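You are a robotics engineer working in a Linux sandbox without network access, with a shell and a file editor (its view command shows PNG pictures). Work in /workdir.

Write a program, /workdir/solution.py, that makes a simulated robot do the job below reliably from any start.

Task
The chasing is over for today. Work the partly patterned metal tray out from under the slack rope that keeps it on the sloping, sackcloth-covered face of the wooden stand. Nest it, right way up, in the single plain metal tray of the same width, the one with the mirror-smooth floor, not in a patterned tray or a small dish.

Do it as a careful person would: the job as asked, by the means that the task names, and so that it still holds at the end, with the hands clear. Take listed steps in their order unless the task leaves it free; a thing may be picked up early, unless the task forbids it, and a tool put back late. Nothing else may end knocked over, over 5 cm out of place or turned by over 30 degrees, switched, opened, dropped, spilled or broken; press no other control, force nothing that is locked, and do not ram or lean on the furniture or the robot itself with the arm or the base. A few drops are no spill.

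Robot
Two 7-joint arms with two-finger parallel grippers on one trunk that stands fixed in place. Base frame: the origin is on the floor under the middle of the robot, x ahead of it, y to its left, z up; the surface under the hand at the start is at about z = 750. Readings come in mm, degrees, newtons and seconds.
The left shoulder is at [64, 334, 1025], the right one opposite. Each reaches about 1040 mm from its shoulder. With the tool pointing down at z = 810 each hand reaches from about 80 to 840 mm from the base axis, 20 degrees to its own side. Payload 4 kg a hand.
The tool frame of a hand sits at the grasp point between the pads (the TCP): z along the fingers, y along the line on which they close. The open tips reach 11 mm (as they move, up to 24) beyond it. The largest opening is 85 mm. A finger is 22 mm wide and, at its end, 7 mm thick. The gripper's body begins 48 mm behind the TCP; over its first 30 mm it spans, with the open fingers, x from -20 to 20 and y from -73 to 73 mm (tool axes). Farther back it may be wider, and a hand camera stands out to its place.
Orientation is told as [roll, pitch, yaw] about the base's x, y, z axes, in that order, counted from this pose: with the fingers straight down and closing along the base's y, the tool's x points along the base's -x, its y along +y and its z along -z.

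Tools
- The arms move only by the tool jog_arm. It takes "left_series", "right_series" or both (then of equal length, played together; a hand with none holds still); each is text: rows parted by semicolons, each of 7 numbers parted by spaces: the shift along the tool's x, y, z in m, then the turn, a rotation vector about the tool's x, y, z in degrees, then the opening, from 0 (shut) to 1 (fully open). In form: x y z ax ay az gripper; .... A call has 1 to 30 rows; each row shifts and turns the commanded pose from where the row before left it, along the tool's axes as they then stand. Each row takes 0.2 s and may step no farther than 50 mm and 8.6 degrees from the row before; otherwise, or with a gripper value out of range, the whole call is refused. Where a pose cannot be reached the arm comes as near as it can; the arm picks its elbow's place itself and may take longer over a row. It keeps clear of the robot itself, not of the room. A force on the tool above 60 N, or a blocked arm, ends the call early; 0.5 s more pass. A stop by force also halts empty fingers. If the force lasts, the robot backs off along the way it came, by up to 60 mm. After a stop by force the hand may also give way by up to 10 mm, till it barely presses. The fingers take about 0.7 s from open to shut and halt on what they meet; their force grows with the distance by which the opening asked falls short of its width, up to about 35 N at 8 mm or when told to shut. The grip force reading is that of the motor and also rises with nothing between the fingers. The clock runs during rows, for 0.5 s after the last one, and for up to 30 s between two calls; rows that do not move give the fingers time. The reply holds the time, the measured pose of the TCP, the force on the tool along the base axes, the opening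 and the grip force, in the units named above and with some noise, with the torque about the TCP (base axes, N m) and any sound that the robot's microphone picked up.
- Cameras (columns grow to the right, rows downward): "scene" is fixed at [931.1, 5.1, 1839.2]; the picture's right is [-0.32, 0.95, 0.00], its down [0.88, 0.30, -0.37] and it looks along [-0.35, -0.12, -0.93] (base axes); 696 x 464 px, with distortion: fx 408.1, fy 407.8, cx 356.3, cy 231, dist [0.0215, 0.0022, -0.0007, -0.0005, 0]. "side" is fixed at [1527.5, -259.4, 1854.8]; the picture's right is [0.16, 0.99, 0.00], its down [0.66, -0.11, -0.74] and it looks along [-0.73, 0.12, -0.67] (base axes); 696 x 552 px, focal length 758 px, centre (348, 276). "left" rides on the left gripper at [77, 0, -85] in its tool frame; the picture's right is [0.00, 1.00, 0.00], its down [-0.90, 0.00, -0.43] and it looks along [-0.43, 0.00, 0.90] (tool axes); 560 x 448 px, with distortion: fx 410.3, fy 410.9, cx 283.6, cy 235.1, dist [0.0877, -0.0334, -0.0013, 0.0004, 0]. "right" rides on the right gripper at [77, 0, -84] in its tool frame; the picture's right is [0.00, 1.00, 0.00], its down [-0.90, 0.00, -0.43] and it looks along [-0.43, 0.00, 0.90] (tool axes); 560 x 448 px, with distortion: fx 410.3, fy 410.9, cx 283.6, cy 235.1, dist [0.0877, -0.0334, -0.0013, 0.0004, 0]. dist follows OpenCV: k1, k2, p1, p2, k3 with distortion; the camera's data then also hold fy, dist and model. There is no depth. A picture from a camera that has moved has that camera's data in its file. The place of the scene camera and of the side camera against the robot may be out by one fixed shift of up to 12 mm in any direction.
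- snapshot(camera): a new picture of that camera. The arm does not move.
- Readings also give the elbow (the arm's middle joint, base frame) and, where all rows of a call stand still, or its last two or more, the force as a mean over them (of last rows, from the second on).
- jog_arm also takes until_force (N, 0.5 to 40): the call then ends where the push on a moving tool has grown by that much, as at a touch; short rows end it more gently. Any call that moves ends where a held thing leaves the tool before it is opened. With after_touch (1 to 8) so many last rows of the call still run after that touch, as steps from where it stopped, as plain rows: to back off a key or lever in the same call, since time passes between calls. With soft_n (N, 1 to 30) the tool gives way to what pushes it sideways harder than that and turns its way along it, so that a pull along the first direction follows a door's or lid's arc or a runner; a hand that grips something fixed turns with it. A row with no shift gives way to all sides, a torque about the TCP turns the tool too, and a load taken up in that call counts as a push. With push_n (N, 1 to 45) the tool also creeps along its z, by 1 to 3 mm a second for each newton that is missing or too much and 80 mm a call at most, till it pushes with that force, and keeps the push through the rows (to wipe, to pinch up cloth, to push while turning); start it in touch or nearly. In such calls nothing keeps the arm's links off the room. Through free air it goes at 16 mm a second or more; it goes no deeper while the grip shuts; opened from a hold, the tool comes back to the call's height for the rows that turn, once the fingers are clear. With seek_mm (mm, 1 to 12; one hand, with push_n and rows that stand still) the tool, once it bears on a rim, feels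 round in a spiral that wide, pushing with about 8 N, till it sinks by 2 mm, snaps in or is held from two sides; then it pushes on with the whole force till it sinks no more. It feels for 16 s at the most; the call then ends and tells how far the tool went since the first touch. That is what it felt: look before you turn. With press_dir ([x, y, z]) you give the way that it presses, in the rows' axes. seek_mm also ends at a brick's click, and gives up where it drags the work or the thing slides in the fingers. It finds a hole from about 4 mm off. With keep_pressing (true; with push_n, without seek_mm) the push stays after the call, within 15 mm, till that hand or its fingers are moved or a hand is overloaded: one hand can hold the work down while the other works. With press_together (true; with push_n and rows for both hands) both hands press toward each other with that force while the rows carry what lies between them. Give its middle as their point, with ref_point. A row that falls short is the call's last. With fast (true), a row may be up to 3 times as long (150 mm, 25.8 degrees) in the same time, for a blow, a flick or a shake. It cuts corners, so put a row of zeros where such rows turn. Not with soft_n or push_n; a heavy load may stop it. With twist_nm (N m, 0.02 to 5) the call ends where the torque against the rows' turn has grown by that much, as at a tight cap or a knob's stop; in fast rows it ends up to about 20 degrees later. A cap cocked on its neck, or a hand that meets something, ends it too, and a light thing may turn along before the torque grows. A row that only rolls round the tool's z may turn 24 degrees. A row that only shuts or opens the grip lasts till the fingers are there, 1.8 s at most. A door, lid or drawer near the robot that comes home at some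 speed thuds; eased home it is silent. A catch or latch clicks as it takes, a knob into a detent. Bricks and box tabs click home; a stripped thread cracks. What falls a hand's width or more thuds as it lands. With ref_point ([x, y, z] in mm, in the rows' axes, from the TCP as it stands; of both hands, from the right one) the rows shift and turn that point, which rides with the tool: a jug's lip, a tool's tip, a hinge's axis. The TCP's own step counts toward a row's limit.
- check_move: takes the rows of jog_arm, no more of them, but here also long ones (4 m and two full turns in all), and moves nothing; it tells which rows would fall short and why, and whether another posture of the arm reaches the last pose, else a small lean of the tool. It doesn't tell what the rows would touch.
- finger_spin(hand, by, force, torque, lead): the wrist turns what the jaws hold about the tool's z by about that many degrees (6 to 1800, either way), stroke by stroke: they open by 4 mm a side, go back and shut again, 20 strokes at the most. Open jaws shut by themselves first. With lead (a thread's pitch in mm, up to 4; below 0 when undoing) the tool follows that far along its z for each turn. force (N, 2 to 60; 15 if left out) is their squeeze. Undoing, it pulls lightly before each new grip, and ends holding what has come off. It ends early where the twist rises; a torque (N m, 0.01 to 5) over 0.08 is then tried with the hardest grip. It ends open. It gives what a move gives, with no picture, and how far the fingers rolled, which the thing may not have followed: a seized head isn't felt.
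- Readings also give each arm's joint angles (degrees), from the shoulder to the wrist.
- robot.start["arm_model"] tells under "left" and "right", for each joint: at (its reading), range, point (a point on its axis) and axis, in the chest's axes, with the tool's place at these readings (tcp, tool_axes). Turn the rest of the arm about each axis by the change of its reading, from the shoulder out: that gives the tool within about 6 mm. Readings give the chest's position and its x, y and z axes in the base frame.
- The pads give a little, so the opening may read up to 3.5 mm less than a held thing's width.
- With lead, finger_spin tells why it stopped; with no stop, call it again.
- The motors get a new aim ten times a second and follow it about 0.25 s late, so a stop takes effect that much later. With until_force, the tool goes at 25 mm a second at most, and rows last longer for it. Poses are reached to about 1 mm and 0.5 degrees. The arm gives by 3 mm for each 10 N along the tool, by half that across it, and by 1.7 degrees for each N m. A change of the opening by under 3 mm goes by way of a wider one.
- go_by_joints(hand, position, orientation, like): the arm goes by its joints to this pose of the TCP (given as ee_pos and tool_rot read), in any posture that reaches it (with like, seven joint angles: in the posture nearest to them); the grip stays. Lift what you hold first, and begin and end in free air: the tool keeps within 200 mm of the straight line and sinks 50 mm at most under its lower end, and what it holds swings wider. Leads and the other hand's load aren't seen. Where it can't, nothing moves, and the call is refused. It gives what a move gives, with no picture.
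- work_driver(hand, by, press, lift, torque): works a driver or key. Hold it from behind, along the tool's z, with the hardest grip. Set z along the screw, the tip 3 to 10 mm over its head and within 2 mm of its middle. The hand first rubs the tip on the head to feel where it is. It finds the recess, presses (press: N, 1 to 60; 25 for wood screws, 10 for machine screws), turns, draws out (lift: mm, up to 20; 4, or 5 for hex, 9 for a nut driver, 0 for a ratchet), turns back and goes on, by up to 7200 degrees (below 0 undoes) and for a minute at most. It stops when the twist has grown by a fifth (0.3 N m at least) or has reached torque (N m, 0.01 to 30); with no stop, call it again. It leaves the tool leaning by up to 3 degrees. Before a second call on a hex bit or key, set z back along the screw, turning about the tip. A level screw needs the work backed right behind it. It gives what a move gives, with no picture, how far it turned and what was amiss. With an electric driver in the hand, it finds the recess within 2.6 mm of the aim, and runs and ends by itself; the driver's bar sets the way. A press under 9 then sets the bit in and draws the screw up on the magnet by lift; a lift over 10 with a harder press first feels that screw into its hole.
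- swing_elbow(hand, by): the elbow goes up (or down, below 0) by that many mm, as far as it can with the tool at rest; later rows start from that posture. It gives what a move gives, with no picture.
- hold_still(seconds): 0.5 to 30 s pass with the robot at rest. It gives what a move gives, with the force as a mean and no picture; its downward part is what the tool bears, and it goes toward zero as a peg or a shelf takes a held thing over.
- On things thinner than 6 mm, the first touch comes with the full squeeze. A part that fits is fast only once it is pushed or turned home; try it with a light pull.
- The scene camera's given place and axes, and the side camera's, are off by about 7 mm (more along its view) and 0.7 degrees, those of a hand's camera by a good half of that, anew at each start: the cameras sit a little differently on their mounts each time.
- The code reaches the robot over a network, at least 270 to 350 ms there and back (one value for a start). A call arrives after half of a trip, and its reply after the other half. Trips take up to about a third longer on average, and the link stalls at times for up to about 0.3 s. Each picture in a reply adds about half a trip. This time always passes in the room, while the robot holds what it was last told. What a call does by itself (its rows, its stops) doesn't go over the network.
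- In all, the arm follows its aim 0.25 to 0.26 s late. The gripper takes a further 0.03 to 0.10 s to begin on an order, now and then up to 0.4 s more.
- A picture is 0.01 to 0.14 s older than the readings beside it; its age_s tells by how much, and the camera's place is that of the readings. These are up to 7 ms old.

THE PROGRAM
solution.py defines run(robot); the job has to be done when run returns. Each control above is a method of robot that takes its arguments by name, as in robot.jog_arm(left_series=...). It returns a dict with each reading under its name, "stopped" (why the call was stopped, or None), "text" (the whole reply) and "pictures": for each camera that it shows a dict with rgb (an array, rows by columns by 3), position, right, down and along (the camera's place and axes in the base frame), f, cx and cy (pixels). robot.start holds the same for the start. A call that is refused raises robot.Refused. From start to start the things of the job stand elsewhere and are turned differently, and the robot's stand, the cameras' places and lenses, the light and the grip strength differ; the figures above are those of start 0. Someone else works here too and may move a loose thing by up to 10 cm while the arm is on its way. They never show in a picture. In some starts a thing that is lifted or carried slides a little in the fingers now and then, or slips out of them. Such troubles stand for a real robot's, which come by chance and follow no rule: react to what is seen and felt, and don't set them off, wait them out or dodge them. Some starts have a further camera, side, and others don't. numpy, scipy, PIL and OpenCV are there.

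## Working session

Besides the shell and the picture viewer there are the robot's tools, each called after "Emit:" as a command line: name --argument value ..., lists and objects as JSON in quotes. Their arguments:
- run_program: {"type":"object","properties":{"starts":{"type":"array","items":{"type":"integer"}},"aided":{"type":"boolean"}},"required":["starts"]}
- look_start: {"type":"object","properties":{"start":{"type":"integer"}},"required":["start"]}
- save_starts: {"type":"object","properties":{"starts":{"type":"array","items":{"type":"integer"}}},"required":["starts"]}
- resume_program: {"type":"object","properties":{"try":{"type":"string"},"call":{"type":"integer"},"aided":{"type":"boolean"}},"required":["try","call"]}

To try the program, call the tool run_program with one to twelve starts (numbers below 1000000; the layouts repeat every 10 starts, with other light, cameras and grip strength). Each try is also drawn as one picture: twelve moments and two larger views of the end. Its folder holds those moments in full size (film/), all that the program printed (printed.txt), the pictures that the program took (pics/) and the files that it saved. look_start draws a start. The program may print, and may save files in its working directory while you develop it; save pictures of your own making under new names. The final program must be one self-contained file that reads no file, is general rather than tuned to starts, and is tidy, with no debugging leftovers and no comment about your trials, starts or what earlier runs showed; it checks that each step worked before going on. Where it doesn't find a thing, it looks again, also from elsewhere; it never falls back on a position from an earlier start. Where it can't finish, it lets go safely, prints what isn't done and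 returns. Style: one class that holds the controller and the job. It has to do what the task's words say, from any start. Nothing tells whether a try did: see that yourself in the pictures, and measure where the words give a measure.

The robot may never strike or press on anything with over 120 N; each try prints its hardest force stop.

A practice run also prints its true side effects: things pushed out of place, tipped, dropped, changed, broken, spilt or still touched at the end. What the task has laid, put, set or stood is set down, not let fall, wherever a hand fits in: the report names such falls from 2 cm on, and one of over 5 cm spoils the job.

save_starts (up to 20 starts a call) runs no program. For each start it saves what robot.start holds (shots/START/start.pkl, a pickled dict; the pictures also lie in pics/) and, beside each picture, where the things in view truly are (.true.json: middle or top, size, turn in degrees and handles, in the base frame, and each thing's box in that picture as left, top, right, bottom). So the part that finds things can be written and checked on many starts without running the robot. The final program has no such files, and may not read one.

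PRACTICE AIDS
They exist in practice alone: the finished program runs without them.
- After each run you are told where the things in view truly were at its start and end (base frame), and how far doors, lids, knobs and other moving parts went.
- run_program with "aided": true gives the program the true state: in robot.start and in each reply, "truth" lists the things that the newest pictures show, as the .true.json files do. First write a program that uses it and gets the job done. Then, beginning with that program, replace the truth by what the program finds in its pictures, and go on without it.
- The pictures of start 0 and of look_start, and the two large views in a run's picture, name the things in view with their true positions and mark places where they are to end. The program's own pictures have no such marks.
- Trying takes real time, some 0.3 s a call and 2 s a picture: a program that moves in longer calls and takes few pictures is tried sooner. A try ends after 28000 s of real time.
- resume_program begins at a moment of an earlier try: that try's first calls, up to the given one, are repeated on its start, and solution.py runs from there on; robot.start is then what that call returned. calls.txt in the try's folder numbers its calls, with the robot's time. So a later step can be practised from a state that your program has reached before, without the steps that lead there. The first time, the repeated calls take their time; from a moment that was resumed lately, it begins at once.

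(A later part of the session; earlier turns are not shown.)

```bash
cd /workdir/dev; cat p2_vis.py
```

```text
    # ------------------------------------------------------------------ cameras

    def make_view(self, picture, hand=None):
        """A picture made ready for measuring; a hand's picture also keeps the tool's pose."""
        lens = np.array([[picture["f"], 0, picture["cx"]],
                         [0, picture.get("fy", picture["f"]), picture["cy"]], [0, 0, 1.0]])
        dist = picture.get("dist")
        axes = np.column_stack([picture["right"], picture["down"], picture["along"]])
        image = np.sqrt(np.asarray(picture["rgb"], np.float32) / 255)
        view = {"lens": lens, "dist": np.zeros(5) if dist is None else np.array(dist, float),
                "place": np.array(picture["position"], float),
                "axes": Rotation.from_matrix(axes).as_matrix(),
                "image": cv2.GaussianBlur(image, (0, 0), 0.7), "hand": hand}
        if hand:
            view["tool"] = self.pose(hand)
            view["opening"] = self.reading[hand + "_gripper_width"]
            view["given"] = view["place"], view["axes"]
        return view

    def remount(self, view, error):
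        """The view with its camera shifted and turned off the given mount (tool axes)."""
        place, axes = view["given"]
        tool = view["tool"][1]
        return dict(view, place=place + tool @ error[:3], axes=self.turn(tool @ error[3:]) @ axes)

    @staticmethod
    def project(view, points):
        local = (points - view["place"]) @ view["axes"]
        depth = np.maximum(local[..., 2], 1.0)
        x, y = np.clip(local[..., 0] / depth, -1.3, 1.3), np.clip(local[..., 1] / depth, -1.3, 1.3)
        k1, k2, p1, p2, k3 = view["dist"]
        r2 = x * x + y * y
        gain = 1 + r2 * (k1 + r2 * (k2 + r2 * k3))
        bent = np.stack([x * gain + 2 * p1 * x * y + p2 * (r2 + 2 * x * x),
                         y * gain + p1 * (r2 + 2 * y * y) + 2 * p2 * x * y], axis=-1)
        return bent * np.diag(view["lens"])[:2] + view["lens"][:2, 2]

    @staticmethod
    def rays(view, pixels):
        flat = cv2.undistortPoints(np.asarray(pixels, float).reshape(-1, 1, 2), view["lens"], view["dist"])
        return np.column_stack([flat[:, 0], np.ones(len(flat))]) @ view["axes"].T

    @staticmethod
    def sample(image, pixels):
        pixels = pixels.astype(np.float32)
        return cv2.remap(image, pixels[..., 0], pixels[..., 1], cv2.INTER_LINEAR,
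                         borderMode=cv2.BORDER_REPLICATE)

    def in_sight(self, view, points):
        """Which points lie inside the picture, behind neither the camera's own fingers nor a covering tray."""
        pixels = self.project(view, points)
        size = view["image"].shape[1::-1]
        seen = np.all((pixels > 3) & (pixels < np.subtract(size, 4)), axis=1)
        if view["hand"]:
            place, axes = view["tool"]
            eye = (view["place"] - place) @ axes
            way = (points - view["place"]) @ axes
            half = view["opening"] / 2
            tip = 24 - 13 * (half / 42.5) ** 2
            for x in (-11, 0, 11):
                _, y, z = (eye + way * ((x - eye[0]) / np.minimum(way[:, :1], -1e-6))).T
                outer = half + 17 + 2.5 * np.maximum(tip - 38 - z, 0)
                seen &= ~((z < tip + 1) & (abs(y) > half - 3) & (abs(y) < outer))
        if "cover" in view:
            place, axes = view["cover"]
            eye, way = (view["place"] - place) @ axes, (points - view["place"]) @ axes
            seen &= np.linalg.norm(eye - way * eye[2] / way[:, 2:], axis=1) > RIM + 8
        return seen

    def find_edges(self, view, points, tangents, spread):
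        """For each model point the likeliest edge across its curve: pixel, normal, offset, contrast."""
        pixels = self.project(view, points)
        along = self.unit(self.project(view, points + 0.5 * tangents) - pixels + 1e-9)
        across = np.column_stack([along[:, 1], -along[:, 0]])
        steps = np.arange(-3 * spread - 1, 3 * spread + 1.1, 0.5)
        line = pixels[:, None] + steps[None, :, None] * across[:, None]
        profile = sum(self.sample(view["image"], line + k * along[:, None]) for k in (-1.5, 0, 1.5)) / 3
        slope = 2 * np.linalg.norm(np.gradient(profile, axis=1), axis=2)
        before, at, after = slope[:, :-2], slope[:, 1:-1], slope[:, 2:]
        peaks = np.where((at >= before) & (at > after), at, 0)
        best = np.argmax(np.sqrt(peaks) * np.exp(-steps[1:-1] ** 2 / (2 * spread ** 2)), axis=1)
        pick = np.arange(len(best)), best
        fine = 0.25 * (after[pick] - before[pick]) / np.maximum(2 * at[pick] - before[pick] - after[pick], 1e-9)
        offset = steps[1:-1][best] + np.clip(fine, -0.25, 0.25)
        return pixels + across * offset[:, None], across, offset, peaks[pick]

    def pad_outline(self, view):
        """Edges of the open finger pads: points, tangents, and which of them run lengthwise."""
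        half = view["opening"] / 2
        lines = []
        for s in (-1, 1):
            lines += [((11, s * (half + 1.5), -24), (11, s * (half + 1.5), 5), 12),
                      ((11, s * (half + 6.7), -24), (11, s * (half + 6.7), 5), 12),
                      ((-11, s * half, -14), (-11, s * half, 4), 8),
                      ((11, s * (half + 2.2), -26), (11, s * (half + 6), -26), 6),
                      ((11, s * (half + 0.7), 8.1), (11, s * (half + 6), 8.1), 6)]
        points = np.vstack([np.linspace(a, b, n) for a, b, n in lines])
        tangents = np.vstack([np.tile(self.unit(np.subtract(b, a)), (n, 1)) for a, b, n in lines])
        place, axes = view["tool"]
        return place + points @ axes.T, tangents @ axes.T, tangents[:, 2] > 0.5

    def calibrate(self, views):
        """Measures how a hand's camera sits on its mount, from the open pads in its pictures."""
        outlines = [self.pad_outline(view) for view in views]
        lengthwise = outlines[0][2]

        def best_shift(shifts, used):
            total = 0
            for view, (points, tangents, _) in zip(views, outlines):
                view = self.remount(view, np.zeros(6))
                across = self.find_edges(view, points[used], tangents[used], 1)[1]
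                pixels = self.project(view, points[used] - (shifts @ view["tool"][1].T)[:, None])
                step = self.sample(view["image"], pixels + across) - self.sample(view["image"], pixels - across)
                total = total + np.sqrt(np.minimum(np.linalg.norm(step, axis=2), 0.15)).mean(axis=1)
            return shifts[np.argmax(total)]

        shift = best_shift(np.mgrid[-13:13.1:0.4, -10:10.1:0.25, 0:1].reshape(3, -1).T, lengthwise)
        shift = best_shift(shift + np.outer(np.arange(-18, 18.1, 0.25), UP), ~lengthwise)
        shift = best_shift(shift + np.mgrid[-2:2.1:0.4, -1:1.1:0.25, -3:3.1:0.5].reshape(3, -1).T,
                           np.ones_like(lengthwise))
        error = np.r_[shift, 0, 0, 0]
        for spread in (2, 1.5, 1):
            found = [self.find_edges(self.remount(view, error), points, tangents, spread)
                     for view, (points, tangents, _) in zip(views, outlines)]

            def misfit(e):
                parts = [np.minimum(contrast / 0.03, 1)
                         * np.sum((self.project(self.remount(view, e), outline[0]) - edge) * across, axis=1)
                         for view, outline, (edge, across, _, contrast) in zip(views, outlines, found)]
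                return np.r_[np.concatenate(parts), e[:3] / 10, e[3:] * 2]

            error = least_squares(misfit, error, loss="soft_l1", f_scale=0.4).x
        self.mount[views[0]["hand"]] = error

    # ------------------------------------------------------------------ finding trays

    def tilts(self, around, most, step):
        """Normals on a grid round the given one."""
        axes = self.axes(around)
        span = np.arange(-(most // step), most // step + 1) * step
        return [axes @ self.turn([a, b, 0])[:, 2] for a in span for b in span if np.hypot(a, b) <= most]

    @staticmethod
    def long_edges(view):
        """Marks the pixels on long, smooth edges, and gives the direction across the edge at each."""
        dx, dy = (cv2.Sobel(view["image"], cv2.CV_32F, *order) for order in ((1, 0), (0, 1)))
        xx, xy, yy = (cv2.GaussianBlur((a * b).sum(axis=2), (0, 0), 2.0) for a, b in ((dx, dx), (dx, dy), (dy, dy)))
        channel = np.argmax(dx ** 2 + dy ** 2, axis=2)[..., None]
        dx, dy = ((1000 * np.take_along_axis(d, channel, 2)[..., 0]).astype(np.int16) for d in (dx, dy))
        straight = np.hypot(xx - yy, 2 * xy) > 0.65 * (xx + yy)
        return (cv2.Canny(dx, dy, 70, 150, L2gradient=True) > 0) & straight, np.arctan2(2 * xy, xx - yy) / 2

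    def edge_rays(self, view, box):
        """Rays to the long edges round a box, and the normals of the sheets they span."""
        marked, across = self.long_edges(view)
        rows, cols = np.nonzero(marked)
        pixels = np.column_stack([cols, rows]).astype(float)
        outline = self.project(view, box)
        near = np.all((pixels >= outline.min(axis=0)) & (pixels <= outline.max(axis=0)), axis=1)
        if near.sum() < 50:
            return None
        across = across[rows[near], cols[near]]
        ray = self.rays(view, pixels[near])
        return ray, np.cross(ray, self.rays(view, pixels[near] + np.column_stack([-np.sin(across), np.cos(across)])))

    def vote_rims(self, view, normals, low, high, keep):
        """Circles of the tray's width that the picture's edges vote for, with the middle in a box."""
        def corners(margin):
            return np.array(np.meshgrid(*zip(low - margin, high + margin))).reshape(3, -1).T

        edges = self.edge_rays(view, corners(np.array([RIM, RIM, RIM / 2])))
        if edges is None:
            return []
        ray, sheet = edges
        cell = 4.0
        found = []
        for normal in normals:
            axes = self.axes(normal)
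            box = (corners(0) - view["place"]) @ axes
            first, last = box.min(axis=0), box.max(axis=0)
            size = ((last - first)[:2] / cell).astype(int) + 1
            local = ray @ axes
            facing = local[:, 2] < -0.1
            spot = local[facing, :2] / -local[facing, 2:]
            inward = self.unit(sheet[facing] @ axes[:, :2] + 1e-15)
            spot = np.vstack([spot, spot]).T.astype(np.float32) / cell
            inward = ((RIM * np.vstack([inward, -inward]) - first[:2]).T / cell + 1).astype(np.float32)
            height = max(-last[2], 40.0)
            while height < -first[2]:
                i, j = (np.clip(height * spot[k] + inward[k], 0, size[k] + 1).astype(int) for k in (0, 1))
                votes = np.bincount(i * (size[1] + 2) + j, minlength=(size + 2).prod()).reshape(size + 2)
                votes = cv2.GaussianBlur(votes[1:-1, 1:-1].astype(np.float32), (0, 0), 1.0)
                for _ in range(3):
                    _, most, _, (j, i) = cv2.minMaxLoc(votes)
                    offset = axes @ [first[0] + cell * (i + 0.5), first[1] + cell * (j + 0.5), -height]
                    place = view["place"] + offset
                    if most > 0 and np.all((place >= low) & (place <= high)):
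                        found.append((most * np.linalg.norm(offset), place, axes))
                    votes[max(i - 10, 0):i + 11, max(j - 10, 0):j + 11] = 0
                height *= 1.025
        picked = []
        for _, place, axes in sorted(found, key=lambda item: -item[0]):
            way = self.unit(place - view["place"])
            same = [(p, a) for p, a in picked if np.linalg.norm(np.cross(p - place, way)) < 60]
            if len(same) < 5 and all(np.linalg.norm(place - p) > 25 or self.angle(axes[:, 2], a[:, 2]) > 12
                                     for p, a in same):
                picked.append((place, axes))
                if len(picked) == keep:
                    break
        return picked

    def displace(self, tray, motion, pivot):
        """A tray's pose after a shift and a turn about a pivot, all in its own frame."""
        turn = self.turn(motion[3:])
        return self.compose(tray, (pivot - turn @ pivot + motion[:3], turn))

    def fit_rim(self, views, tray, ways=FREE, pivot=np.zeros(3), spreads=(3, 2, 1.5, 1, 1)):
        """Moves a tray's pose along the given ways till its rim lies on the edges of all the views."""
        change = np.zeros(len(ways))
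        for spread in spreads:
            points, tangents = self.circle(self.displace(tray, change @ ways, pivot))
            found = [(view, self.in_sight(view, points), *self.find_edges(view, points, tangents, spread))
                     for view in views]

            def misfit(c):
                rim = self.circle(self.displace(tray, c @ ways, pivot))[0]
                parts = [seen * np.minimum(contrast / 0.06, 1)
                         * np.sum((self.project(view, rim) - edge) * across, axis=1)
                         for view, seen, edge, across, _, contrast in found]
                return np.r_[np.concatenate(parts), c]

            change = least_squares(misfit, change, loss="cauchy", f_scale=spread / 2, max_nfev=12).x
        return self.displace(tray, change @ ways, pivot)

    def support(self, view, tray, radius=RIM, sunk=0.0):
        """The share of a circle on the tray that shows as an edge, of what should be in sight."""
        points, tangents = self.circle(tray, radius, sunk)
        seen = self.in_sight(view, points)
        _, _, offset, contrast = self.find_edges(view, points, tangents, 1)
        return np.sum(seen * np.minimum(contrast / 0.06, 1) * np.exp(-offset ** 2 / 2)) / max(seen.sum(), 50)

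    def roughness(self, view, tray):
        """How patterned the tray's floor looks, glare left out: near 0 for a smooth one."""
        grey = view["image"].mean(axis=2)
        grain = cv2.GaussianBlur(abs(grey - cv2.GaussianBlur(grey, (0, 0), 2.0)), (0, 0), 1.5)
        points = np.vstack([self.circle(tray, radius, DEPTH, int(radius))[0] for radius in range(30, 106, 8)])
        pixels = self.project(view, points[self.in_sight(view, points)])[None]
        if pixels.shape[1] < 150:
            return np.inf
        light = self.sample(grey, pixels)[0]
        grain = (self.sample(grain, pixels)[0] / (light + 0.05))[light < 0.93]
        return 100 * np.percentile(grain, 35) if len(grain) > 60 else np.inf

    def spot_trays(self, view, normals, low, high, keep=10, ways=FREE):
        """The trays that one picture shows with their middle in a box: (support, pose), best first."""
        low, high = np.array(low, float), np.array(high, float)
        found = []
        for guess in self.vote_rims(view, normals, low, high, keep):
            tray = self.fit_rim([view], guess, ways)
            # The circle may be the floor's edge of a tray that lies nearer.
            nearer = view["place"] + (tray[0] - view["place"]) * FLOOR / RIM + DEPTH * tray[1][:, 2]
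            outer = self.fit_rim([view], (nearer, tray[1]), ways)
            if self.support(view, outer) > max(self.support(view, tray) - 0.1, 0.6):
                tray = outer
            if np.all((tray[0] > low - 15) & (tray[0] < high + 15)):
                found.append((self.support(view, tray), tray))
        picked = []
        for support, tray in sorted(found, key=lambda item: -item[0]):
            if all(np.linalg.norm(tray[0] - other[0]) > 40 for _, other in picked):
                picked.append((support, tray))
        return picked
```

```bash
cd /workdir/dev; cat p3_move.py p4_job.py
```

```text
    # ------------------------------------------------------------------ moving

    def pose(self, hand):
        """The measured pose of a hand."""
        turned = Rotation.from_euler("xyz", self.reading[hand + "_tool_rot"], degrees=True)
        return np.array(self.reading[hand + "_ee_pos"], float), turned.as_matrix() @ TOOL_DOWN

    @staticmethod
    def compose(outer, inner):
        """A frame given within another one, in the outer one's own terms."""
        return outer[0] + outer[1] @ inner[0], outer[1] @ inner[1]

    @staticmethod
    def invert(frame):
        return -frame[1].T @ frame[0], frame[1].T

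    @staticmethod
    def legs(paths, step, turn):
        """Cuts the hands' paths into legs that set off and end gently, with one frame for each row."""
        places = {hand: np.array([place for place, _ in path]) for hand, path in paths.items()}
        turns = {hand: Rotation.from_matrix([axes for _, axes in path]) for hand, path in paths.items()}
        costs = [np.linalg.norm(np.diff(p, axis=0), axis=1) / step for p in places.values()]
        costs += [np.degrees((t[:-1].inv() * t[1:]).magnitude()) / turn for t in turns.values()]
        marks = np.r_[0, np.cumsum(np.max(costs, axis=0) + 1e-6)]
        ends = np.linspace(0, marks[-1], int(marks[-1] // 28) + 2)
        for first, last in zip(ends, ends[1:]):
            rows = np.arange(1, np.ceil(last - first) + 3)
            speed = np.minimum(np.minimum(rows, rows[::-1]), 3)
            at = np.minimum(first + (last - first) * np.cumsum(speed) / speed.sum(), marks[-1])
            yield {hand: list(zip(np.column_stack([np.interp(at, marks, column) for column in places[hand].T]),
                                  Slerp(marks, turns[hand])(at).as_matrix())) for hand in paths}

    @staticmethod
    def series(start, frames, grip):
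        """The text of the rows that lead from `start` through the frames."""
        rows = []
        for frame in frames:
            shift = start[1].T @ (frame[0] - start[0]) / 1000
            spin = Rotation.from_matrix(start[1].T @ frame[1]).as_rotvec(degrees=True)
            rows.append(" ".join(f"{value:.6f}" for value in (*shift, *spin, grip)))
            start = frame
        return ";".join(rows)

    def move(self, paths, step=45.0, turn=8.0, **options):
        """Leads each hand through its poses, both in step. Returns why they were stopped, or None."""
        starts = {hand: self.pose(hand) for hand in paths}
        for leg in self.legs({hand: [starts[hand], *path] for hand, path in paths.items()}, step, turn):
            rows = {hand + "_series": self.series(starts[hand], leg[hand], self.grip[hand]) for hand in leg}
            self.reading = self.robot.jog_arm(**rows, **options)
            if self.reading["stopped"]:
                break
            starts = {hand: frames[-1] for hand, frames in leg.items()}
        return self.reading["stopped"]

    def set_grip(self, hands, opening):
        self.grip.update(dict.fromkeys(hands, opening))
        rows = ";".join([f"0 0 0 0 0 0 {opening}"] * 4)
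        self.reading = self.robot.jog_arm(**{hand + "_series": rows for hand in hands})

    def travel(self, hand, pose, like=None):
        """Takes an empty hand to a pose in free air, by its joints if a posture is wished or needed."""
        if like is None:
            self.move({hand: [pose]})
            if self.is_at(hand, pose):
                return True
        orientation = Rotation.from_matrix(pose[1] @ TOOL_DOWN).as_euler("xyz", degrees=True)
        try:
            self.reading = self.robot.go_by_joints(hand=hand, position=pose[0].tolist(),
                                                   orientation=orientation.tolist(), like=like or ELBOW_UP)
        except self.robot.Refused:
            self.move({hand: [pose]})
        return self.is_at(hand, pose)

    def is_at(self, hand, pose):
        place, axes = self.pose(hand)
        return (np.linalg.norm(place - pose[0]) < 20
                and Rotation.from_matrix(axes.T @ pose[1]).magnitude() < np.radians(5))

    def stretch(self, hand, pose):
        """How far the wrist stands from the shoulder at a tool pose."""
        return np.linalg.norm(pose[0] - WRIST * pose[1][:, 2] - SHOULDER[hand])

    def gaze(self, eye, target, down):
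        """The tool pose that puts a hand's camera at `eye`, looking at the target."""
        axes = self.axes(target - eye, down) @ self.turn(-90 * UP) @ CAMERA[1].T
        return eye - axes @ CAMERA[0], axes

    def look(self, camera):
        """A new view; a hand's first few with open fingers also serve to calibrate its camera."""
        picture = self.robot.snapshot(camera=camera)["pictures"][camera]
        if camera not in SIDE:
            return self.make_view(picture)
        view = self.make_view(picture, camera)
        if view["opening"] > 83 and len(self.open_views[camera]) < 4:
            self.open_views[camera].append(view)
            self.calibrate(self.open_views[camera])
        return self.remount(view, self.mount[camera])

    # ------------------------------------------------------------------ looking for the trays

    def search_views(self, spots):
        """Sets of views to search: from where the cameras are, then from above each spot."""
        yield [self.look(camera) for camera in self.cameras]
        for spot in spots:
            hand = "left" if spot[1] > 0 else "right"
            eye = np.array([min(spot[0] - 100, 520), 0.8 * spot[1], 1400.0])
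            self.travel(hand, self.gaze(eye, np.array(spot, float), SHOULDER[hand] - eye), ELBOW_UP)
            yield [self.look(hand), self.look("scene")]
        self.stand_ready()

    def stand_ready(self):
        for hand, side in SIDE.items():
            self.travel(hand, (np.array([380.0, 340.0 * side, 1250.0]), TOOL_DOWN))

    def find_plain_tray(self):
        """The tray on the table whose floor is smooth."""
        level = TABLE + DEPTH + 4
        for views in self.search_views([(x, y, level) for x in (450, 750) for y in (-350, 350)]):
            found = [(self.roughness(view, tray), tray) for view in views
                     for support, tray in self.spot_trays(view, [UP], [250, -800, level - 18],
                                                          [950, 800, level + 25], 6, LEVEL) if support > 0.68]
            roughness, tray = min(found, key=lambda item: item[0], default=(np.inf, None))
            if roughness < 1.5:
                return tray
        raise RuntimeError("the plain tray was not found")

    def find_sloping_trays(self):
        """Guesses at the tray that lies on the stand's sloping face, likeliest first."""
        normals = [n for n in self.tilts(self.turn(30 * LEFT)[:, 2], 32, 8) if 17 < self.angle(n, UP) < 43]
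        for views in self.search_views([(850, y, 1020) for y in (-200, 200)]):
            for view in views:
                found = self.spot_trays(view, normals, [600, -550, 900], [1050, 550, 1150])
                if found and found[0][0] > 0.7:
                    yield found[0][1]

    def measure_work_tray(self, guess):
        """The tray's pose from two near looks of the working hand, or None if it isn't there."""
        views = []
        for offset, like in (((-200, 130, 380), ELBOW_UP), ((-90, 250, 250), None)):
            eye = guess[0] + np.multiply(offset, [1, SIDE[self.hand], 1])
            self.travel(self.hand, self.gaze(eye, guess[0], SHOULDER[self.hand] - eye), like)
            views.append(self.look(self.hand))
            found = self.spot_trays(views[-1], self.tilts(guess[1][:, 2], 8, 4), guess[0] - 120, guess[0] + 120, 5)
            if not found or found[0][0] < 0.55:
                return None
            if len(views) == 1 or np.linalg.norm(found[0][1][0] - guess[0]) > 25:
                views, guess = views[-1:], found[0][1]
        views = [self.remount(view, self.mount[self.hand]) for view in views]
        place, axes = tray = self.fit_rim(views, guess, spreads=(4, 3, 2, 1.5, 1, 1))
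        if min(self.support(view, tray) for view in views) < 0.5:
            return None
        return place, self.axes(axes[:, 2])

    def watch(self):
        """Puts the free hand beside the plain tray, out of the way, with its camera on it."""
        eye = self.plain[0] + [-60, 390 * SIDE[self.watcher], 430]
        if not self.travel(self.watcher, self.gaze(eye, self.plain[0] + 90 * UP, AHEAD + 0.5 * UP)):
            raise RuntimeError("the free hand could not be put aside")

    def measure_plain_tray(self):
        """Finds the plain tray anew, near where it last was."""
        for camera in (self.watcher, *self.cameras):
            view = self.look(camera)
            span = np.array([150, 150, 20])
            found = [tray for support, tray in self.spot_trays(view, [UP], self.plain[0] - span,
                                                               self.plain[0] + span, 5, LEVEL)
                     if support > 0.55 and not 2.5 < self.roughness(view, tray) < np.inf]
            if found:
                self.plain = self.on_table(view, found[0])
                return
        raise RuntimeError("the plain tray was not found again")

    def on_table(self, view, tray):
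        """A tray's pose from one view, steadied by the height at which it has to lie."""
        place = tray[0] - view["place"]
        place = view["place"] + place * (TABLE + DEPTH + 4 - view["place"][2]) / place[2]
        return self.fit_rim([view], (place, self.axes(UP)), LEVEL[[0, 1, 3, 4]])

    # ------------------------------------------------------------------ the hold

    def wall(self):
        """At the working hand's side of a tray: the way out, the way down the wall, the wall's normal."""
        out = SIDE[self.hand] * LEFT
        cos, sin = np.cos(np.radians(WALL)), np.sin(np.radians(WALL))
        return out, -cos * out - sin * UP, cos * UP - sin * out

    def pinch(self, skew):
        """The tool's pose in a tray's frame for a hold on its wall, the fingers skewed toward its x."""
        out, down, _ = self.wall()
        cos, sin = np.cos(np.radians(skew)), np.sin(np.radians(skew))
        z, x = cos * down + sin * AHEAD, cos * AHEAD - sin * down
        tip = RIM * out - UP + (BITE - 11 * sin) * down + 14 * sin * AHEAD
        return tip - 24 * z, np.column_stack([x, np.cross(z, x), z])

    def way_out(self, tray):
        """The tray's poses as its foot rises off the blocks and its top slides from under the rope."""
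        path = []
        for pitch, slide, gap in ((5, 0, 1), (11, 0, 2), (14, 18, 3), (16, 46, 4)):
            turned = np.zeros(3), self.turn(-pitch * LEFT)
            top = self.circle(turned)[0][:, 0].min()
            lowest = self.circle(turned, FLOOR, DEPTH)[0][:, 2].min()
            path.append(self.compose(tray, (np.array([slide - RIM - top, 0, gap - DEPTH - lowest]), turned[1])))
        return path

    def reachable(self, tray, offset=0.0):
        """The hold, shifted by an offset, with the least skew at which the working hand reaches it."""
        for skew in range(50, 76):
            place, axes = self.pinch(skew)
            pose = self.compose(tray, (place + offset, axes))
            if self.stretch(self.hand, pose) < REACH:
                break
        return skew, pose

    def choose_hand(self, tray):
        """Picks the hand on the plain tray's side, or the other if that one doesn't reach the stand."""
        for self.hand, self.watcher in sorted((("left", "right"), ("right", "left")),
                                              key=lambda hands: -SIDE[hands[0]] * self.plain[0][1]):
            if self.reachable(tray)[0] < 63:
                return
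        raise RuntimeError("the tray is out of reach")

    def take(self, tray):
        """Slips the fingers over the tray's wall and shuts them. Tells whether they have it."""
        out, down, normal = self.wall()
        hold = self.pinch(self.reachable(tray)[0])

        def at(offset):
            return self.compose(tray, (hold[0] + offset, hold[1]))

        above, before = (self.reachable(tray, -34 * down + lift * UP)[1] for lift in (25, 0))
        self.move(self.hand, [above], grip=0.2)
        if not self.move(self.hand, [before, self.reachable(tray, -18 * down + normal)[1]], 4, 2, until_force=5):
            self.move(self.hand, [at(-6 * down + 3 * normal), at(10 * down + 3 * normal)], 2, 1, until_force=3)
            offset = self.compose(self.invert(tray), self.pose(self.hand))[0] - hold[0]
            print("OFFSET", offset @ down, offset @ normal)
            if offset @ down > -6:
                self.move(self.hand, [at(offset + 1.5 * UP - 6 * out)], step=2)
                self.set_grip(self.hand, 0.0)
                if 1.5 < self.reading[self.hand + "_gripper_width"] < 9:
                    self.hold = self.compose(self.invert(tray), self.pose(self.hand))
                    self.trail = [tray]
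                    return True
                self.set_grip(self.hand, 0.2)
        self.move(self.hand, [before, above], step=10)
        self.set_grip(self.hand, 1.0)
        return False

    def measure_hold(self, views):
        """The held tray's pose, after whatever it has slid, twisted and sagged between the pads."""
        out, down, normal = self.wall()
        first = self.compose(self.pose(self.hand), self.invert(self.hold))
        pivot = RIM * out + 12 * down
        ways = np.array([[*down, 0, 0, 0], [0, 0, 0, *normal], [0, 0, 0, *(SIDE[self.hand] * AHEAD)],
                         [*normal, 0, 0, 0], [0, 0, 0, *down]])
        grid = np.mgrid[-4:29:4, -24:25:2, -3:28:1.5].reshape(3, -1).T
        motions = grid @ ways[:3]
        rim = self.circle((-pivot, np.eye(3)), count=48)[0]
        rims = first[0] + (rim @ self.turn(motions[:, 3:]).transpose(0, 2, 1) + pivot + motions[:, None, :3]) @ first[1].T
        score = 0
        for view in views:
            marked, across = self.long_edges(view)
            near = np.array([cv2.distanceTransform(np.uint8(~(marked & (abs(np.cos(across - k * np.pi / 8)) > 0.94))),
                                                   cv2.DIST_L2, 3) for k in range(8)])
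            pixels = self.project(view, rims)
            along = np.roll(pixels, 1, axis=1) - np.roll(pixels, -1, axis=1)
            way = np.rint(np.arctan2(along[..., 0], -along[..., 1]) * 8 / np.pi).astype(int) % 8
            col, row = np.moveaxis(np.clip(np.rint(pixels).astype(int), 0, np.subtract(marked.shape[::-1], 1)), 2, 0)
            score = score + np.exp(-near[way, row, col] ** 2 / 32).mean(axis=1)
        found = []
        for _ in range(3):
            best = np.argmax(score)
            score[np.all(abs(grid - grid[best]) <= [8, 4, 3], axis=1)] = 0
            tray = self.fit_rim(views, self.displace(first, motions[best], pivot),
                                ways * np.array([[3], [3], [3], [0.15], [0.3]]), pivot)
            found.append((np.mean([self.support(view, tray) for view in views]), tray))
        return max(found, key=lambda item: item[0])

    def carry(self, path, step=48.0, turn=8.0, **options):
        self.trail += path
        stopped = self.move(self.hand, [self.compose(tray, self.hold) for tray in path], step, turn, **options)
        if self.reading[self.hand + "_gripper_width"] < 1.5 or self.load()[1] < 0.03 and not options:
            print("LOST", self.reading["text"])
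            self.robot.hold_still(seconds=1.5)
            for camera in self.cameras:
                self.look(camera)
            raise RuntimeError("lost")
        return stopped

    def hanging(self, top, hang, pitch=0.0, yaw=0.0):
        """The pose of a tray that hangs from the hand, with the held point of its rim at `top`."""
        axes = self.turn(yaw * UP) @ self.turn(-pitch * LEFT) @ self.turn(SIDE[self.hand] * hang * AHEAD)
        return top - axes @ (RIM * self.wall()[0]), axes

    def nesting_yaw(self):
        """The tray's turn at the plain tray that keeps the wrist clear of the shoulder."""
        for yaw in -SIDE[self.hand] * np.arange(-30, 85, 5):
            tool = self.compose((self.plain[0], self.turn(yaw * UP)), self.hold)
            wrist = tool[0] - WRIST * tool[1][:, 2]
            if self.stretch(self.hand, tool) > 420 and wrist[0] > 280:
                break
        return yaw

    def landing(self, yaw, hang, lift=0.0):
        """The tray's pose on its way down, as if hinged just over the plain tray's far rim."""
        hinge = -RIM * self.wall()[0]
        axes = self.turn(SIDE[self.hand] * hang * AHEAD)
        nest = self.plain[0], self.axes(self.plain[1][:, 2], self.turn(yaw * UP)[:, 0])
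        return self.compose(nest, (hinge - axes @ hinge + (5 + 0.15 * hang + lift) * UP, axes))

    # ------------------------------------------------------------------ the job

    def do_job(self):
        self.stand_ready()
        self.plain = self.find_plain_tray()
        for guess in self.find_sloping_trays():
            self.choose_hand((guess[0], self.axes(guess[1][:, 2])))
            self.stand = self.measure_work_tray(guess)
            if self.stand:
                break
        self.watch()
        self.measure_plain_tray()
        print("EST", self.stand[0] - 14 * self.stand[1][:, 2], self.plain[0] - 14 * UP)
        if not self.take(self.stand):
            raise RuntimeError("no hold")
        out = self.wall()[0]
        rise = [self.hanging(self.stand[0] + [ahead, 0, up] + aside * out, hang, pitch)
                for ahead, aside, up, hang, pitch in ((65, 138, 120, 18, -4), (50, 125, 250, 38, 12), (-20, 105, 345, 50, 15))]
        self.carry(self.way_out(self.stand) + rise, [8, 8, 8, 8, 25, 35, 45], [3, 3, 3, 3, 6, 8, 8])
        yaw = self.nesting_yaw()
        hover = self.landing(yaw, HANG, 100)
        x, y, z = self.stand[0]
        back = min(hover[0][0], x - 410)
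        self.carry([self.hanging(np.array([x - 230, 0.15 * y + 0.85 * self.plain[0][1], z + 425]) + 85 * out, HANG),
                    (np.array([back, hover[0][1], z + 260]), self.hanging(0, HANG, 0, yaw / 2)[1]),
                    (np.array([back, *hover[0][1:]]), hover[1])])
        view = self.look(self.watcher)
        support, tray = self.measure_hold([view])
        view["cover"] = tray
        plain = self.fit_rim([view], self.plain, FLAT)
        print("HOLD %.2f" % support, tray[0] - 14 * tray[1][:, 2], "%.1f" % self.angle(tray[1][:, 2], UP), "moved",
              self.compose(self.hold, self.compose(self.invert(self.pose(self.hand)), tray))[0],
              "PLAIN %.2f %d" % (self.support(view, plain), self.in_sight(view, self.circle(plain)[0]).sum()), plain[0] - self.plain[0])
        if support > 0.45:
            self.hold = self.compose(self.invert(tray), self.pose(self.hand))
        if self.support(view, plain) < 0.5:
            self.carry([(tray[0] + 200 * UP, tray[1])])
            self.measure_plain_tray()
            print("MOVED", self.plain[0])
            yaw = self.nesting_yaw()
        sagged = self.hold
        normal = self.wall()[2]
        across = sagged[1][:, 1] * np.sign(sagged[1][:, 1] @ normal)
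        self.hold = sagged[0], self.turn(np.degrees(np.cross(across, normal))) @ sagged[1]
        path = [self.compose(self.compose(self.landing(yaw, hang, lift), sagged), self.invert(self.hold)) for hang, lift in ((50, 60), (42, 8))]
        self.carry(path + [self.landing(yaw, hang) for hang in (30, 20, 9)], [35, 25, 20, 20, 15], 5)
        self.carry([self.landing(yaw, 0)], 4, 1, until_force=5)
        self.look(self.watcher)
        out, _, normal = (self.landing(yaw, 0)[1] @ v for v in self.wall())
        place, axes = self.pose(self.hand)
        self.move(self.hand, [(place + 4 * normal, axes)], step=2)
        self.set_grip(self.hand, 0.13)
        self.move(self.hand, [(place + 4 * normal + 35 * (out + 0.5 * UP), axes)], step=4)
        self.hold = None
        self.move(self.hand, [(place + 70 * out + 170 * UP, axes)], grip=1.0)
        self.look(self.watcher)
        eye = self.plain[0] + [-30, 260 * SIDE[self.hand], 330]
        self.travel(self.hand, self.gaze(eye, self.plain[0], AHEAD + 0.5 * UP))
        self.look(self.hand)
```

```bash
cd /workdir/dev; cat ex6.py dbg.py g2.py common.py z2.py sm.py
```

```text
class Ex(TrayJob):
    def wall(self, hand):
        out = SIDE[hand] * LEFT
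        cos, sin = np.cos(np.radians(WALL)), np.sin(np.radians(WALL))
        return out, -cos * out - sin * UP, cos * UP - sin * out
    def pinch(self, hand, skew, offset=0.0):
        out, down, _ = self.wall(hand)
        cos, sin = np.cos(np.radians(skew)), np.sin(np.radians(skew))
        z, x = cos * down + sin * AHEAD, cos * AHEAD - sin * down
        tip = RIM * out - UP + (BITE - 11 * sin) * down + 14 * sin * AHEAD
        return tip - 24 * z + offset, np.column_stack([x, np.cross(z, x), z])
    def reachable(self, hand, tray, offset=0.0):
        for skew in range(45, 76):
            pose = self.compose(tray, self.pinch(hand, skew, offset))
            if self.stretch(hand, pose) < REACH: break
        return skew, pose
    def carry(self, path, step=45., turn=8., **options):
        holds = {hand: self.compose(self.invert(self.tray), self.pose(hand)) for hand in SIDE}
        st = self.move({hand: [self.compose(pose, hold) for pose in path] for hand, hold in holds.items()}, step, turn, **options)
        self.tray = self.compose(self.pose('right'), self.invert(holds['right']))
        return st
    def rel(s, tag):
        T = [t for t in s.robot.r.snapshot(camera='scene')['truth'] if t['name'].startswith('part')]
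        if not T: return print('REL gone')
        r = s.reading
        print('REL %-6s t%.1f' % (tag, r['t']), s.tray[1].T @ (np.array(T[0]['centre']) - s.tray[0]) + 14 * UP, 'tilt', T[0]['tilt'], *['w%.1f g%.0f F%s M%.2f' % (r[h + '_gripper_width'], r[h + '_grip_force'], np.array(r[h + '_force']), np.linalg.norm(r[h + '_moment'])) for h in SIDE], (r['stopped'] or '')[:60])
    def do_job(s):
        T = s.robot.start['truth']; n = s.unit([.486, .123, .865])
        tray = s.tray = np.array([t for t in T if t['name'].startswith('part')][0]['centre']) + 14 * n, s.axes(n)
        plain = np.array([t for t in T if t['name'].startswith('plain')][0]['centre']) + 14 * UP
        s.stand_ready(); c = tray[0]
        for h in SIDE:
            for off, like in (((-200, 160, 380), ELBOW_UP), ((-90, 270, 250), None)):
                eye = c + np.multiply(off, [1, SIDE[h], 1]); s.travel(h, s.gaze(eye, c, SHOULDER[h] - eye), like); s.look(h)
        skews = {}
        for h in SIDE:
            out, down, normal = s.wall(h); skew = skews[h] = s.reachable(h, tray)[0]
            at = lambda o: s.compose(tray, s.pinch(h, skew, o))
            s.grip[h] = .2
            s.move({h: [s.reachable(h, tray, -34 * down + 25 * UP)[1]]})
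            s.move({h: [s.reachable(h, tray, -34 * down)[1], s.reachable(h, tray, -18 * down + normal)[1]]}, 4, 2, until_force=5)
            s.move({h: [at(-6 * down + 2 * normal), at(10 * down + 2 * normal)]}, 2, 1, until_force=3)
            offset = s.compose(s.invert(tray), s.pose(h))[0] - s.pinch(h, skew)[0]
            print('OFFSET', offset @ down, offset @ normal, skew)
            s.move({h: [at(offset + UP - 3 * out)]}, 2)
        s.set_grip(SIDE, 0.); s.rel('shut')
        path = s.way_out(tray)
        s.carry(path, 8, 3); s.rel('out')
        x, y, z = c; I = np.eye(3)
        s.carry([(np.array([x + 40, y, z + 70]), s.axes(s.unit(n + 4 * UP))), (np.array([x - 20, y, z + 140]), I)], 30, 5); s.rel('up')
        s.carry([(np.array([x - 100, y, z + 175]), I), (np.array([x - 400, (y + plain[1]) / 2, z + 175]), I)], 40, 5); s.rel('back')
        s.look('left'); s.look('right')
        for h in SIDE:
            s.set_grip([h], .15)
            s.move({h: [s.compose(s.tray, s.pinch(h, k)) for k in np.linspace(skews[h], 0, 7)[1:]]}, 10, 6)
            s.set_grip([h], 0.); s.rel('seat')
        s.look('left'); s.look('right'); s.look('scene')
        s.carry([(np.array([min(plain[0], x - 400), plain[1], z + 100]), I), (plain + 200 * UP, I)], 40, 5); s.rel('down')
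        s.look('left'); s.look('right')
        s.carry([(plain + 50 * UP, I)], 30, 5); s.rel('low')
        s.carry([(plain + 5 * UP, I)], 3, 5, until_force=5); s.rel('touch')
        s.carry([(s.tray[0] + 5 * UP, I)], 3, 5)
        s.set_grip(SIDE, .12); s.rel('open')
        s.move({h: [(s.pose(h)[0] - 36 * s.wall(h)[1], s.pose(h)[1])] for h in SIDE}, 4); s.rel('gone')
        s.grip = dict.fromkeys(SIDE, 1.)
        s.move({h: [(s.pose(h)[0] - 60 * s.wall(h)[1] + 120 * UP, s.pose(h)[1])] for h in SIDE}); s.rel('end')
        s.look('left'); s.look('right')
TrayJob = Ex


import pickle, traceback
np.set_printoptions(precision=1, suppress=True, linewidth=220)
TRACE = open('trace.txt', 'w')
def print(*a): TRACE.write(' '.join(str(x) for x in a) + '\n'); TRACE.flush()
class Spy:
    """Development only: logs every call."""
    def __init__(s, robot):
        s.r = robot; s.start = robot.start; s.Refused = robot.Refused; s.h = 'right'; s.log = [('0', None, robot.start)]; s.n = 0; s.last = robot.start; s.seen = None
    def __getattr__(s, name):
        f = getattr(s.r, name)
        def call(**kw):
            fn = [x.name for x in traceback.extract_stack()[:-1] if x.name not in ('move', 'look', '<listcomp>', '<dictcomp>', 'carry')][-1]
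            try: r = f(**kw)
            except s.Refused as e:
                print('REFUSED', name, fn, e); raise
            s.n += name != 'check_move'
            if name == 'snapshot':
                r2 = dict(s.last); r2.update(r); s.log.append(('%d %s' % (s.n, fn), kw['camera'], r2))
                tr = [(t['name'][:5], t['centre'], t['tilt']) for t in r.get('truth', []) if t['name'][:5] in ('part-', 'plain')]
                print('#%d %s %s' % (s.n, fn, kw['camera']), tr if tr != s.seen else ''); s.seen = tr
            elif name == 'check_move':
                print('   check', r['text'][:300])
            else:
                s.last = r
                hs = [h for h in SIDE if h + '_series' in kw or kw.get('hand') == h] or [s.h]
                for h in hs:
                    s.h = h
                    I = lambda k: np.round(r[h + k]).astype(int).tolist()
                    print('#%d %s %s %s t%.0f' % (s.n, fn, name[:2], h[0], r['t']), I('_ee_pos'), I('_tool_rot'), r.get(h + '_mean force') or r[h + '_force'], 'M%.2f' % np.linalg.norm(r[h + '_moment']), r[h + '_gripper_width'], r[h + '_grip_force'], I('_joint angles'), (r['stopped'] or '')[:90],
                      ' '.join(l[:200] for l in r['text'].split('\n') if any(w in l.lower() for w in ('sound', 'short', 'heard', 'thud'))))
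            return r
        return call
def run(robot):
    spy = Spy(robot)
    try: TrayJob(spy).do_job()
    except Exception: print(traceback.format_exc()); raise
    finally: pickle.dump(spy.log, open('log.pkl', 'wb'))
from common import *
from base import *
np.set_printoptions(precision=1,suppress=True,linewidth=200)
n=unit([.488,.148,.86]); F=frame(n)
AL=np.radians(42)
def grasp(s,phi,psi,depth):
    ph,ps=np.radians([phi,psi])
    r=np.array([-np.cos(ph),s*np.sin(ph),0]); t=np.array([np.sin(ph),s*np.cos(ph),0]); N=np.array([0,0,1.])
    w=-np.cos(AL)*r-np.sin(AL)*N
    z=np.cos(ps)*w+np.sin(ps)*t; x=-np.sin(ps)*w+np.cos(ps)*t
    R=np.array([x,np.cross(z,x),z]).T
    return 145*r+depth*w-10*z,R
def box(x,y,z,k=4):
    return np.array(np.meshgrid(np.linspace(-x,x,3),np.linspace(*y,3),np.linspace(*z,k))).reshape(3,-1).T
def gripper(o):
    g=o/2; pts=[box(11,(g,g+7),(-13,24),6),box(13,(g+5,g+18),(-25,-5))]
    for a in np.linspace(0,1,6): pts.append(box(8,(g+22+a*(35-g*.7),g+32+a*(30-g*.7)),(-20-a*40,-16-a*40),2))
    pts.append(box(20,(g+5,g+20),(-50,-22))); pts.append(box(20,(0,62),(-80,-55)));pts.append(box(38,(0,40),(-142,-80)))
    p=np.vstack(pts); p=np.vstack([p,p*[1,-1,1]])
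    return p
def seg(P,a,b):
    a=np.array(a,float);d=np.array(b)-a; t=np.clip((P-a)@d/(d@d),0,1); return np.linalg.norm(P-a-np.outer(t,d),axis=1)
def clear(s,P,R,o):
    G=gripper(o)@R.T+P
    if s<0: rope=[(-127,-92,2),(-78,-158,-27),(160,-515,-315)]
    else: rope=[(-127,92,2),(-92,135,-27),(105,370,-175)]
    dr=min(seg(G,a,b).min() for a,b in zip(rope,rope[1:]))-4
    dn=seg(G,(-119.5,92*s,-30),(-119.5,92*s,12)).min()-3
    e=(-G[:,1]-(160+.1*(G[:,0]+78))) if s<0 else (G[:,1]-132)
    db=np.hypot(np.maximum(e,0),np.maximum(G[:,2]+30,0))+np.minimum(0,np.maximum(e,G[:,2]+30))
    return dr,dn,db.min()
def out(P,R,tilt,slide):
    T=rot([0,1,0],-tilt); pv=np.array([-113,0,-30.])
    return T@(P-pv)+pv+[slide,0,3],T@R
if __name__=='__main__':
  for s,ys in((-1,[(887,-266),(887,-66),(887,-16),(887,34),(837,-16)]),(1,[(887,234),(887,34),(887,-16),(887,-66),(837,-16)])):
    sh=np.array([62,330*s,1025.])
    for phi in(90,):
        for psi in(40,50,57,62,67):
            P,R=grasp(s,phi,psi,12)
            d=[]
            for x,y in ys:
                c=np.array([x,y,1020])+15*n
                d.append([int(np.linalg.norm(c+F@(p-309.5*r[:,2])-sh)) for p,r in((P-40*R[:,2],R),(P,R),out(P,R,12,35))])
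            print(s,phi,psi,np.array(clear(s,P,R,16)),d)
import pickle, json, numpy as np, cv2
from PIL import Image
def load(n):
    s=pickle.load(open(f'/workdir/shots/{n}/start.pkl','rb'))
    t=json.load(open(f'/workdir/shots/{n}/pics/000_scene.true.json'))
    return s,t
def save(name,img): Image.fromarray(np.ascontiguousarray(img)).save('/workdir/view/'+name)
def grid(ims,cols):
    h=max(i.shape[0] for i in ims); w=max(i.shape[1] for i in ims)
    rows=(len(ims)+cols-1)//cols
    o=np.zeros((rows*h,cols*w,3),np.uint8)
    for k,i in enumerate(ims):
        o[k//cols*h:k//cols*h+i.shape[0],k%cols*w:k%cols*w+i.shape[1]]=i
    return o
def proj(p,P):
    P=np.atleast_2d(np.asarray(P,float))
    R=np.array([p['right'],p['down'],p['along']],float)
    q=(P-np.array(p['position']))@R.T
    x,y=q[:,0]/q[:,2],q[:,1]/q[:,2]
    d=p.get('dist')
    if d is not None:
        k1,k2,p1,p2,k3=d
        r2=x*x+y*y; k=1+k1*r2+k2*r2*r2+k3*r2**3
        x,y=x*k+2*p1*x*y+p2*(r2+2*x*x), y*k+p1*(r2+2*y*y)+2*p2*x*y
    return np.stack([p['f']*x+p['cx'],p.get('fy',p['f'])*y+p['cy']],1)
def crop(p,P,half,scale):
    u,v=proj(p,P)[0]
    M=np.array([[scale,0,(half-u)*scale],[0,scale,(half-v)*scale]])
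    return cv2.warpAffine(p['rgb'],M,(int(2*half*scale),int(2*half*scale)),flags=cv2.INTER_CUBIC)
def ray(p,uv):
    uv=np.atleast_2d(np.asarray(uv,float))
    K=np.array([[p['f'],0,p['cx']],[0,p.get('fy',p['f']),p['cy']],[0,0,1]])
    d=p.get('dist'); d=np.zeros(5) if d is None else np.array(d,float)
    xy=cv2.undistortPoints(uv.reshape(-1,1,2),K,d).reshape(-1,2)
    R=np.array([p['right'],p['down'],p['along']],float)
    r=np.c_[xy,np.ones(len(xy))]@R
    return r/np.linalg.norm(r,axis=1)[:,None]
def tri(obs):
    A=np.zeros((3,3));b=np.zeros(3)
    for p,uv in obs:
        r=ray(p,uv)[0]; M=np.eye(3)-np.outer(r,r); A+=M; b+=M@np.array(p['position'])
    X=np.linalg.solve(A,b)
    return X,[np.round(np.linalg.norm(proj(p,X)[0]-uv),1) for p,uv in obs]
def frame(n):
    n=np.array(n,float);n/=np.linalg.norm(n); u=np.array([1.,0,0]);u-=n*(u@n);u/=np.linalg.norm(u); return np.array([u,np.cross(n,u),n]).T
def circ(c,n,r,k=120):
    F=frame(n);a=np.linspace(0,2*np.pi,k,endpoint=False)
    return c+r*(np.outer(np.cos(a),F[:,0])+np.outer(np.sin(a),F[:,1]))
def draw(p,curves,s=2,gamma=1,cols=[(0,255,0),(0,255,255),(255,0,255),(255,255,0),(0,128,255)]):
    im=(255*(p['rgb']/255.)**gamma).astype(np.uint8)
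    im=cv2.resize(im,None,fx=s,fy=s,interpolation=cv2.INTER_CUBIC)
    for k,c in enumerate(curves):
        c=np.atleast_2d(c); c=c[(c-p['position'])@np.array(p['along'])>20]
        if len(c)==0: continue
        for u,v in proj(p,c):
            if abs(u)<3000 and abs(v)<3000: cv2.circle(im,(int(round((u+.5)*s-.5)),int(round((v+.5)*s-.5))),1,cols[k%len(cols)],-1)
    return im
from common import *
import sys
ims=[]
for spec in sys.argv[2:]:
    d,ks=spec.split(':'); L=pickle.load(open('/workdir/runs/%s/log.pkl'%d,'rb'))
    for t,c,r in L:
        if c and t.split()[0] in ks.split(','):
            im=(255*(r['pictures'][c]['rgb']/255.)**.7).astype(np.uint8); cv2.putText(im,'%s %s'%(d,t),(5,18),0,.55,(0,255,0),2); ims.append(im)
save('a.png',grid(ims,int(sys.argv[1])))
import sys,glob,re
for d in sorted(glob.glob('/workdir/runs/%s_start*'%sys.argv[1]),key=lambda d:int(d.split('start')[1])):
    out=[d.split('start')[1]+':']
    L=open(d+'/trace.txt').read().split('\n'); held=False
    for l in L:
        m=re.match(r'#(\d+) (\S+) (\w\w) (\w) t(\d+) (\[.*?\]) (\[.*?\]) (\[.*?\]) M(\S+) (\S+) (\S+) (\[.*?\]) ?(.*)',l)
        if m:
            w=float(m[10]); gf=float(m[11])
            if gf>8: out.append(('t%s g%.0f '%(m[5],gf) if not held else '')+'w%.1f/M%s'%(w,m[9][1:])+('!' if 'stopped' in m[13] else '')); held=True
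            elif held: out.append('t'+m[5]); held=False
            if any(k in m[13].lower() for k in('sound','thud','short')): out.append('<%s %s>'%(m[1],m[13][-90:]))
        elif l.startswith('OFFSET'): out.append('off %.0f'%float(l.split()[1]))
        elif l.startswith('HOLD'): out.append('H'+l.split()[1]+' '+l[l.index('moved')+6:l.index('PLAIN')].replace(' ',',').replace(',,',',')+' P'+l.split('PLAIN ')[1][:4])
        elif l and not l.startswith(('#','EST','  ')): out.append('<'+l[:110]+'>')
    print(' '.join(out))
```

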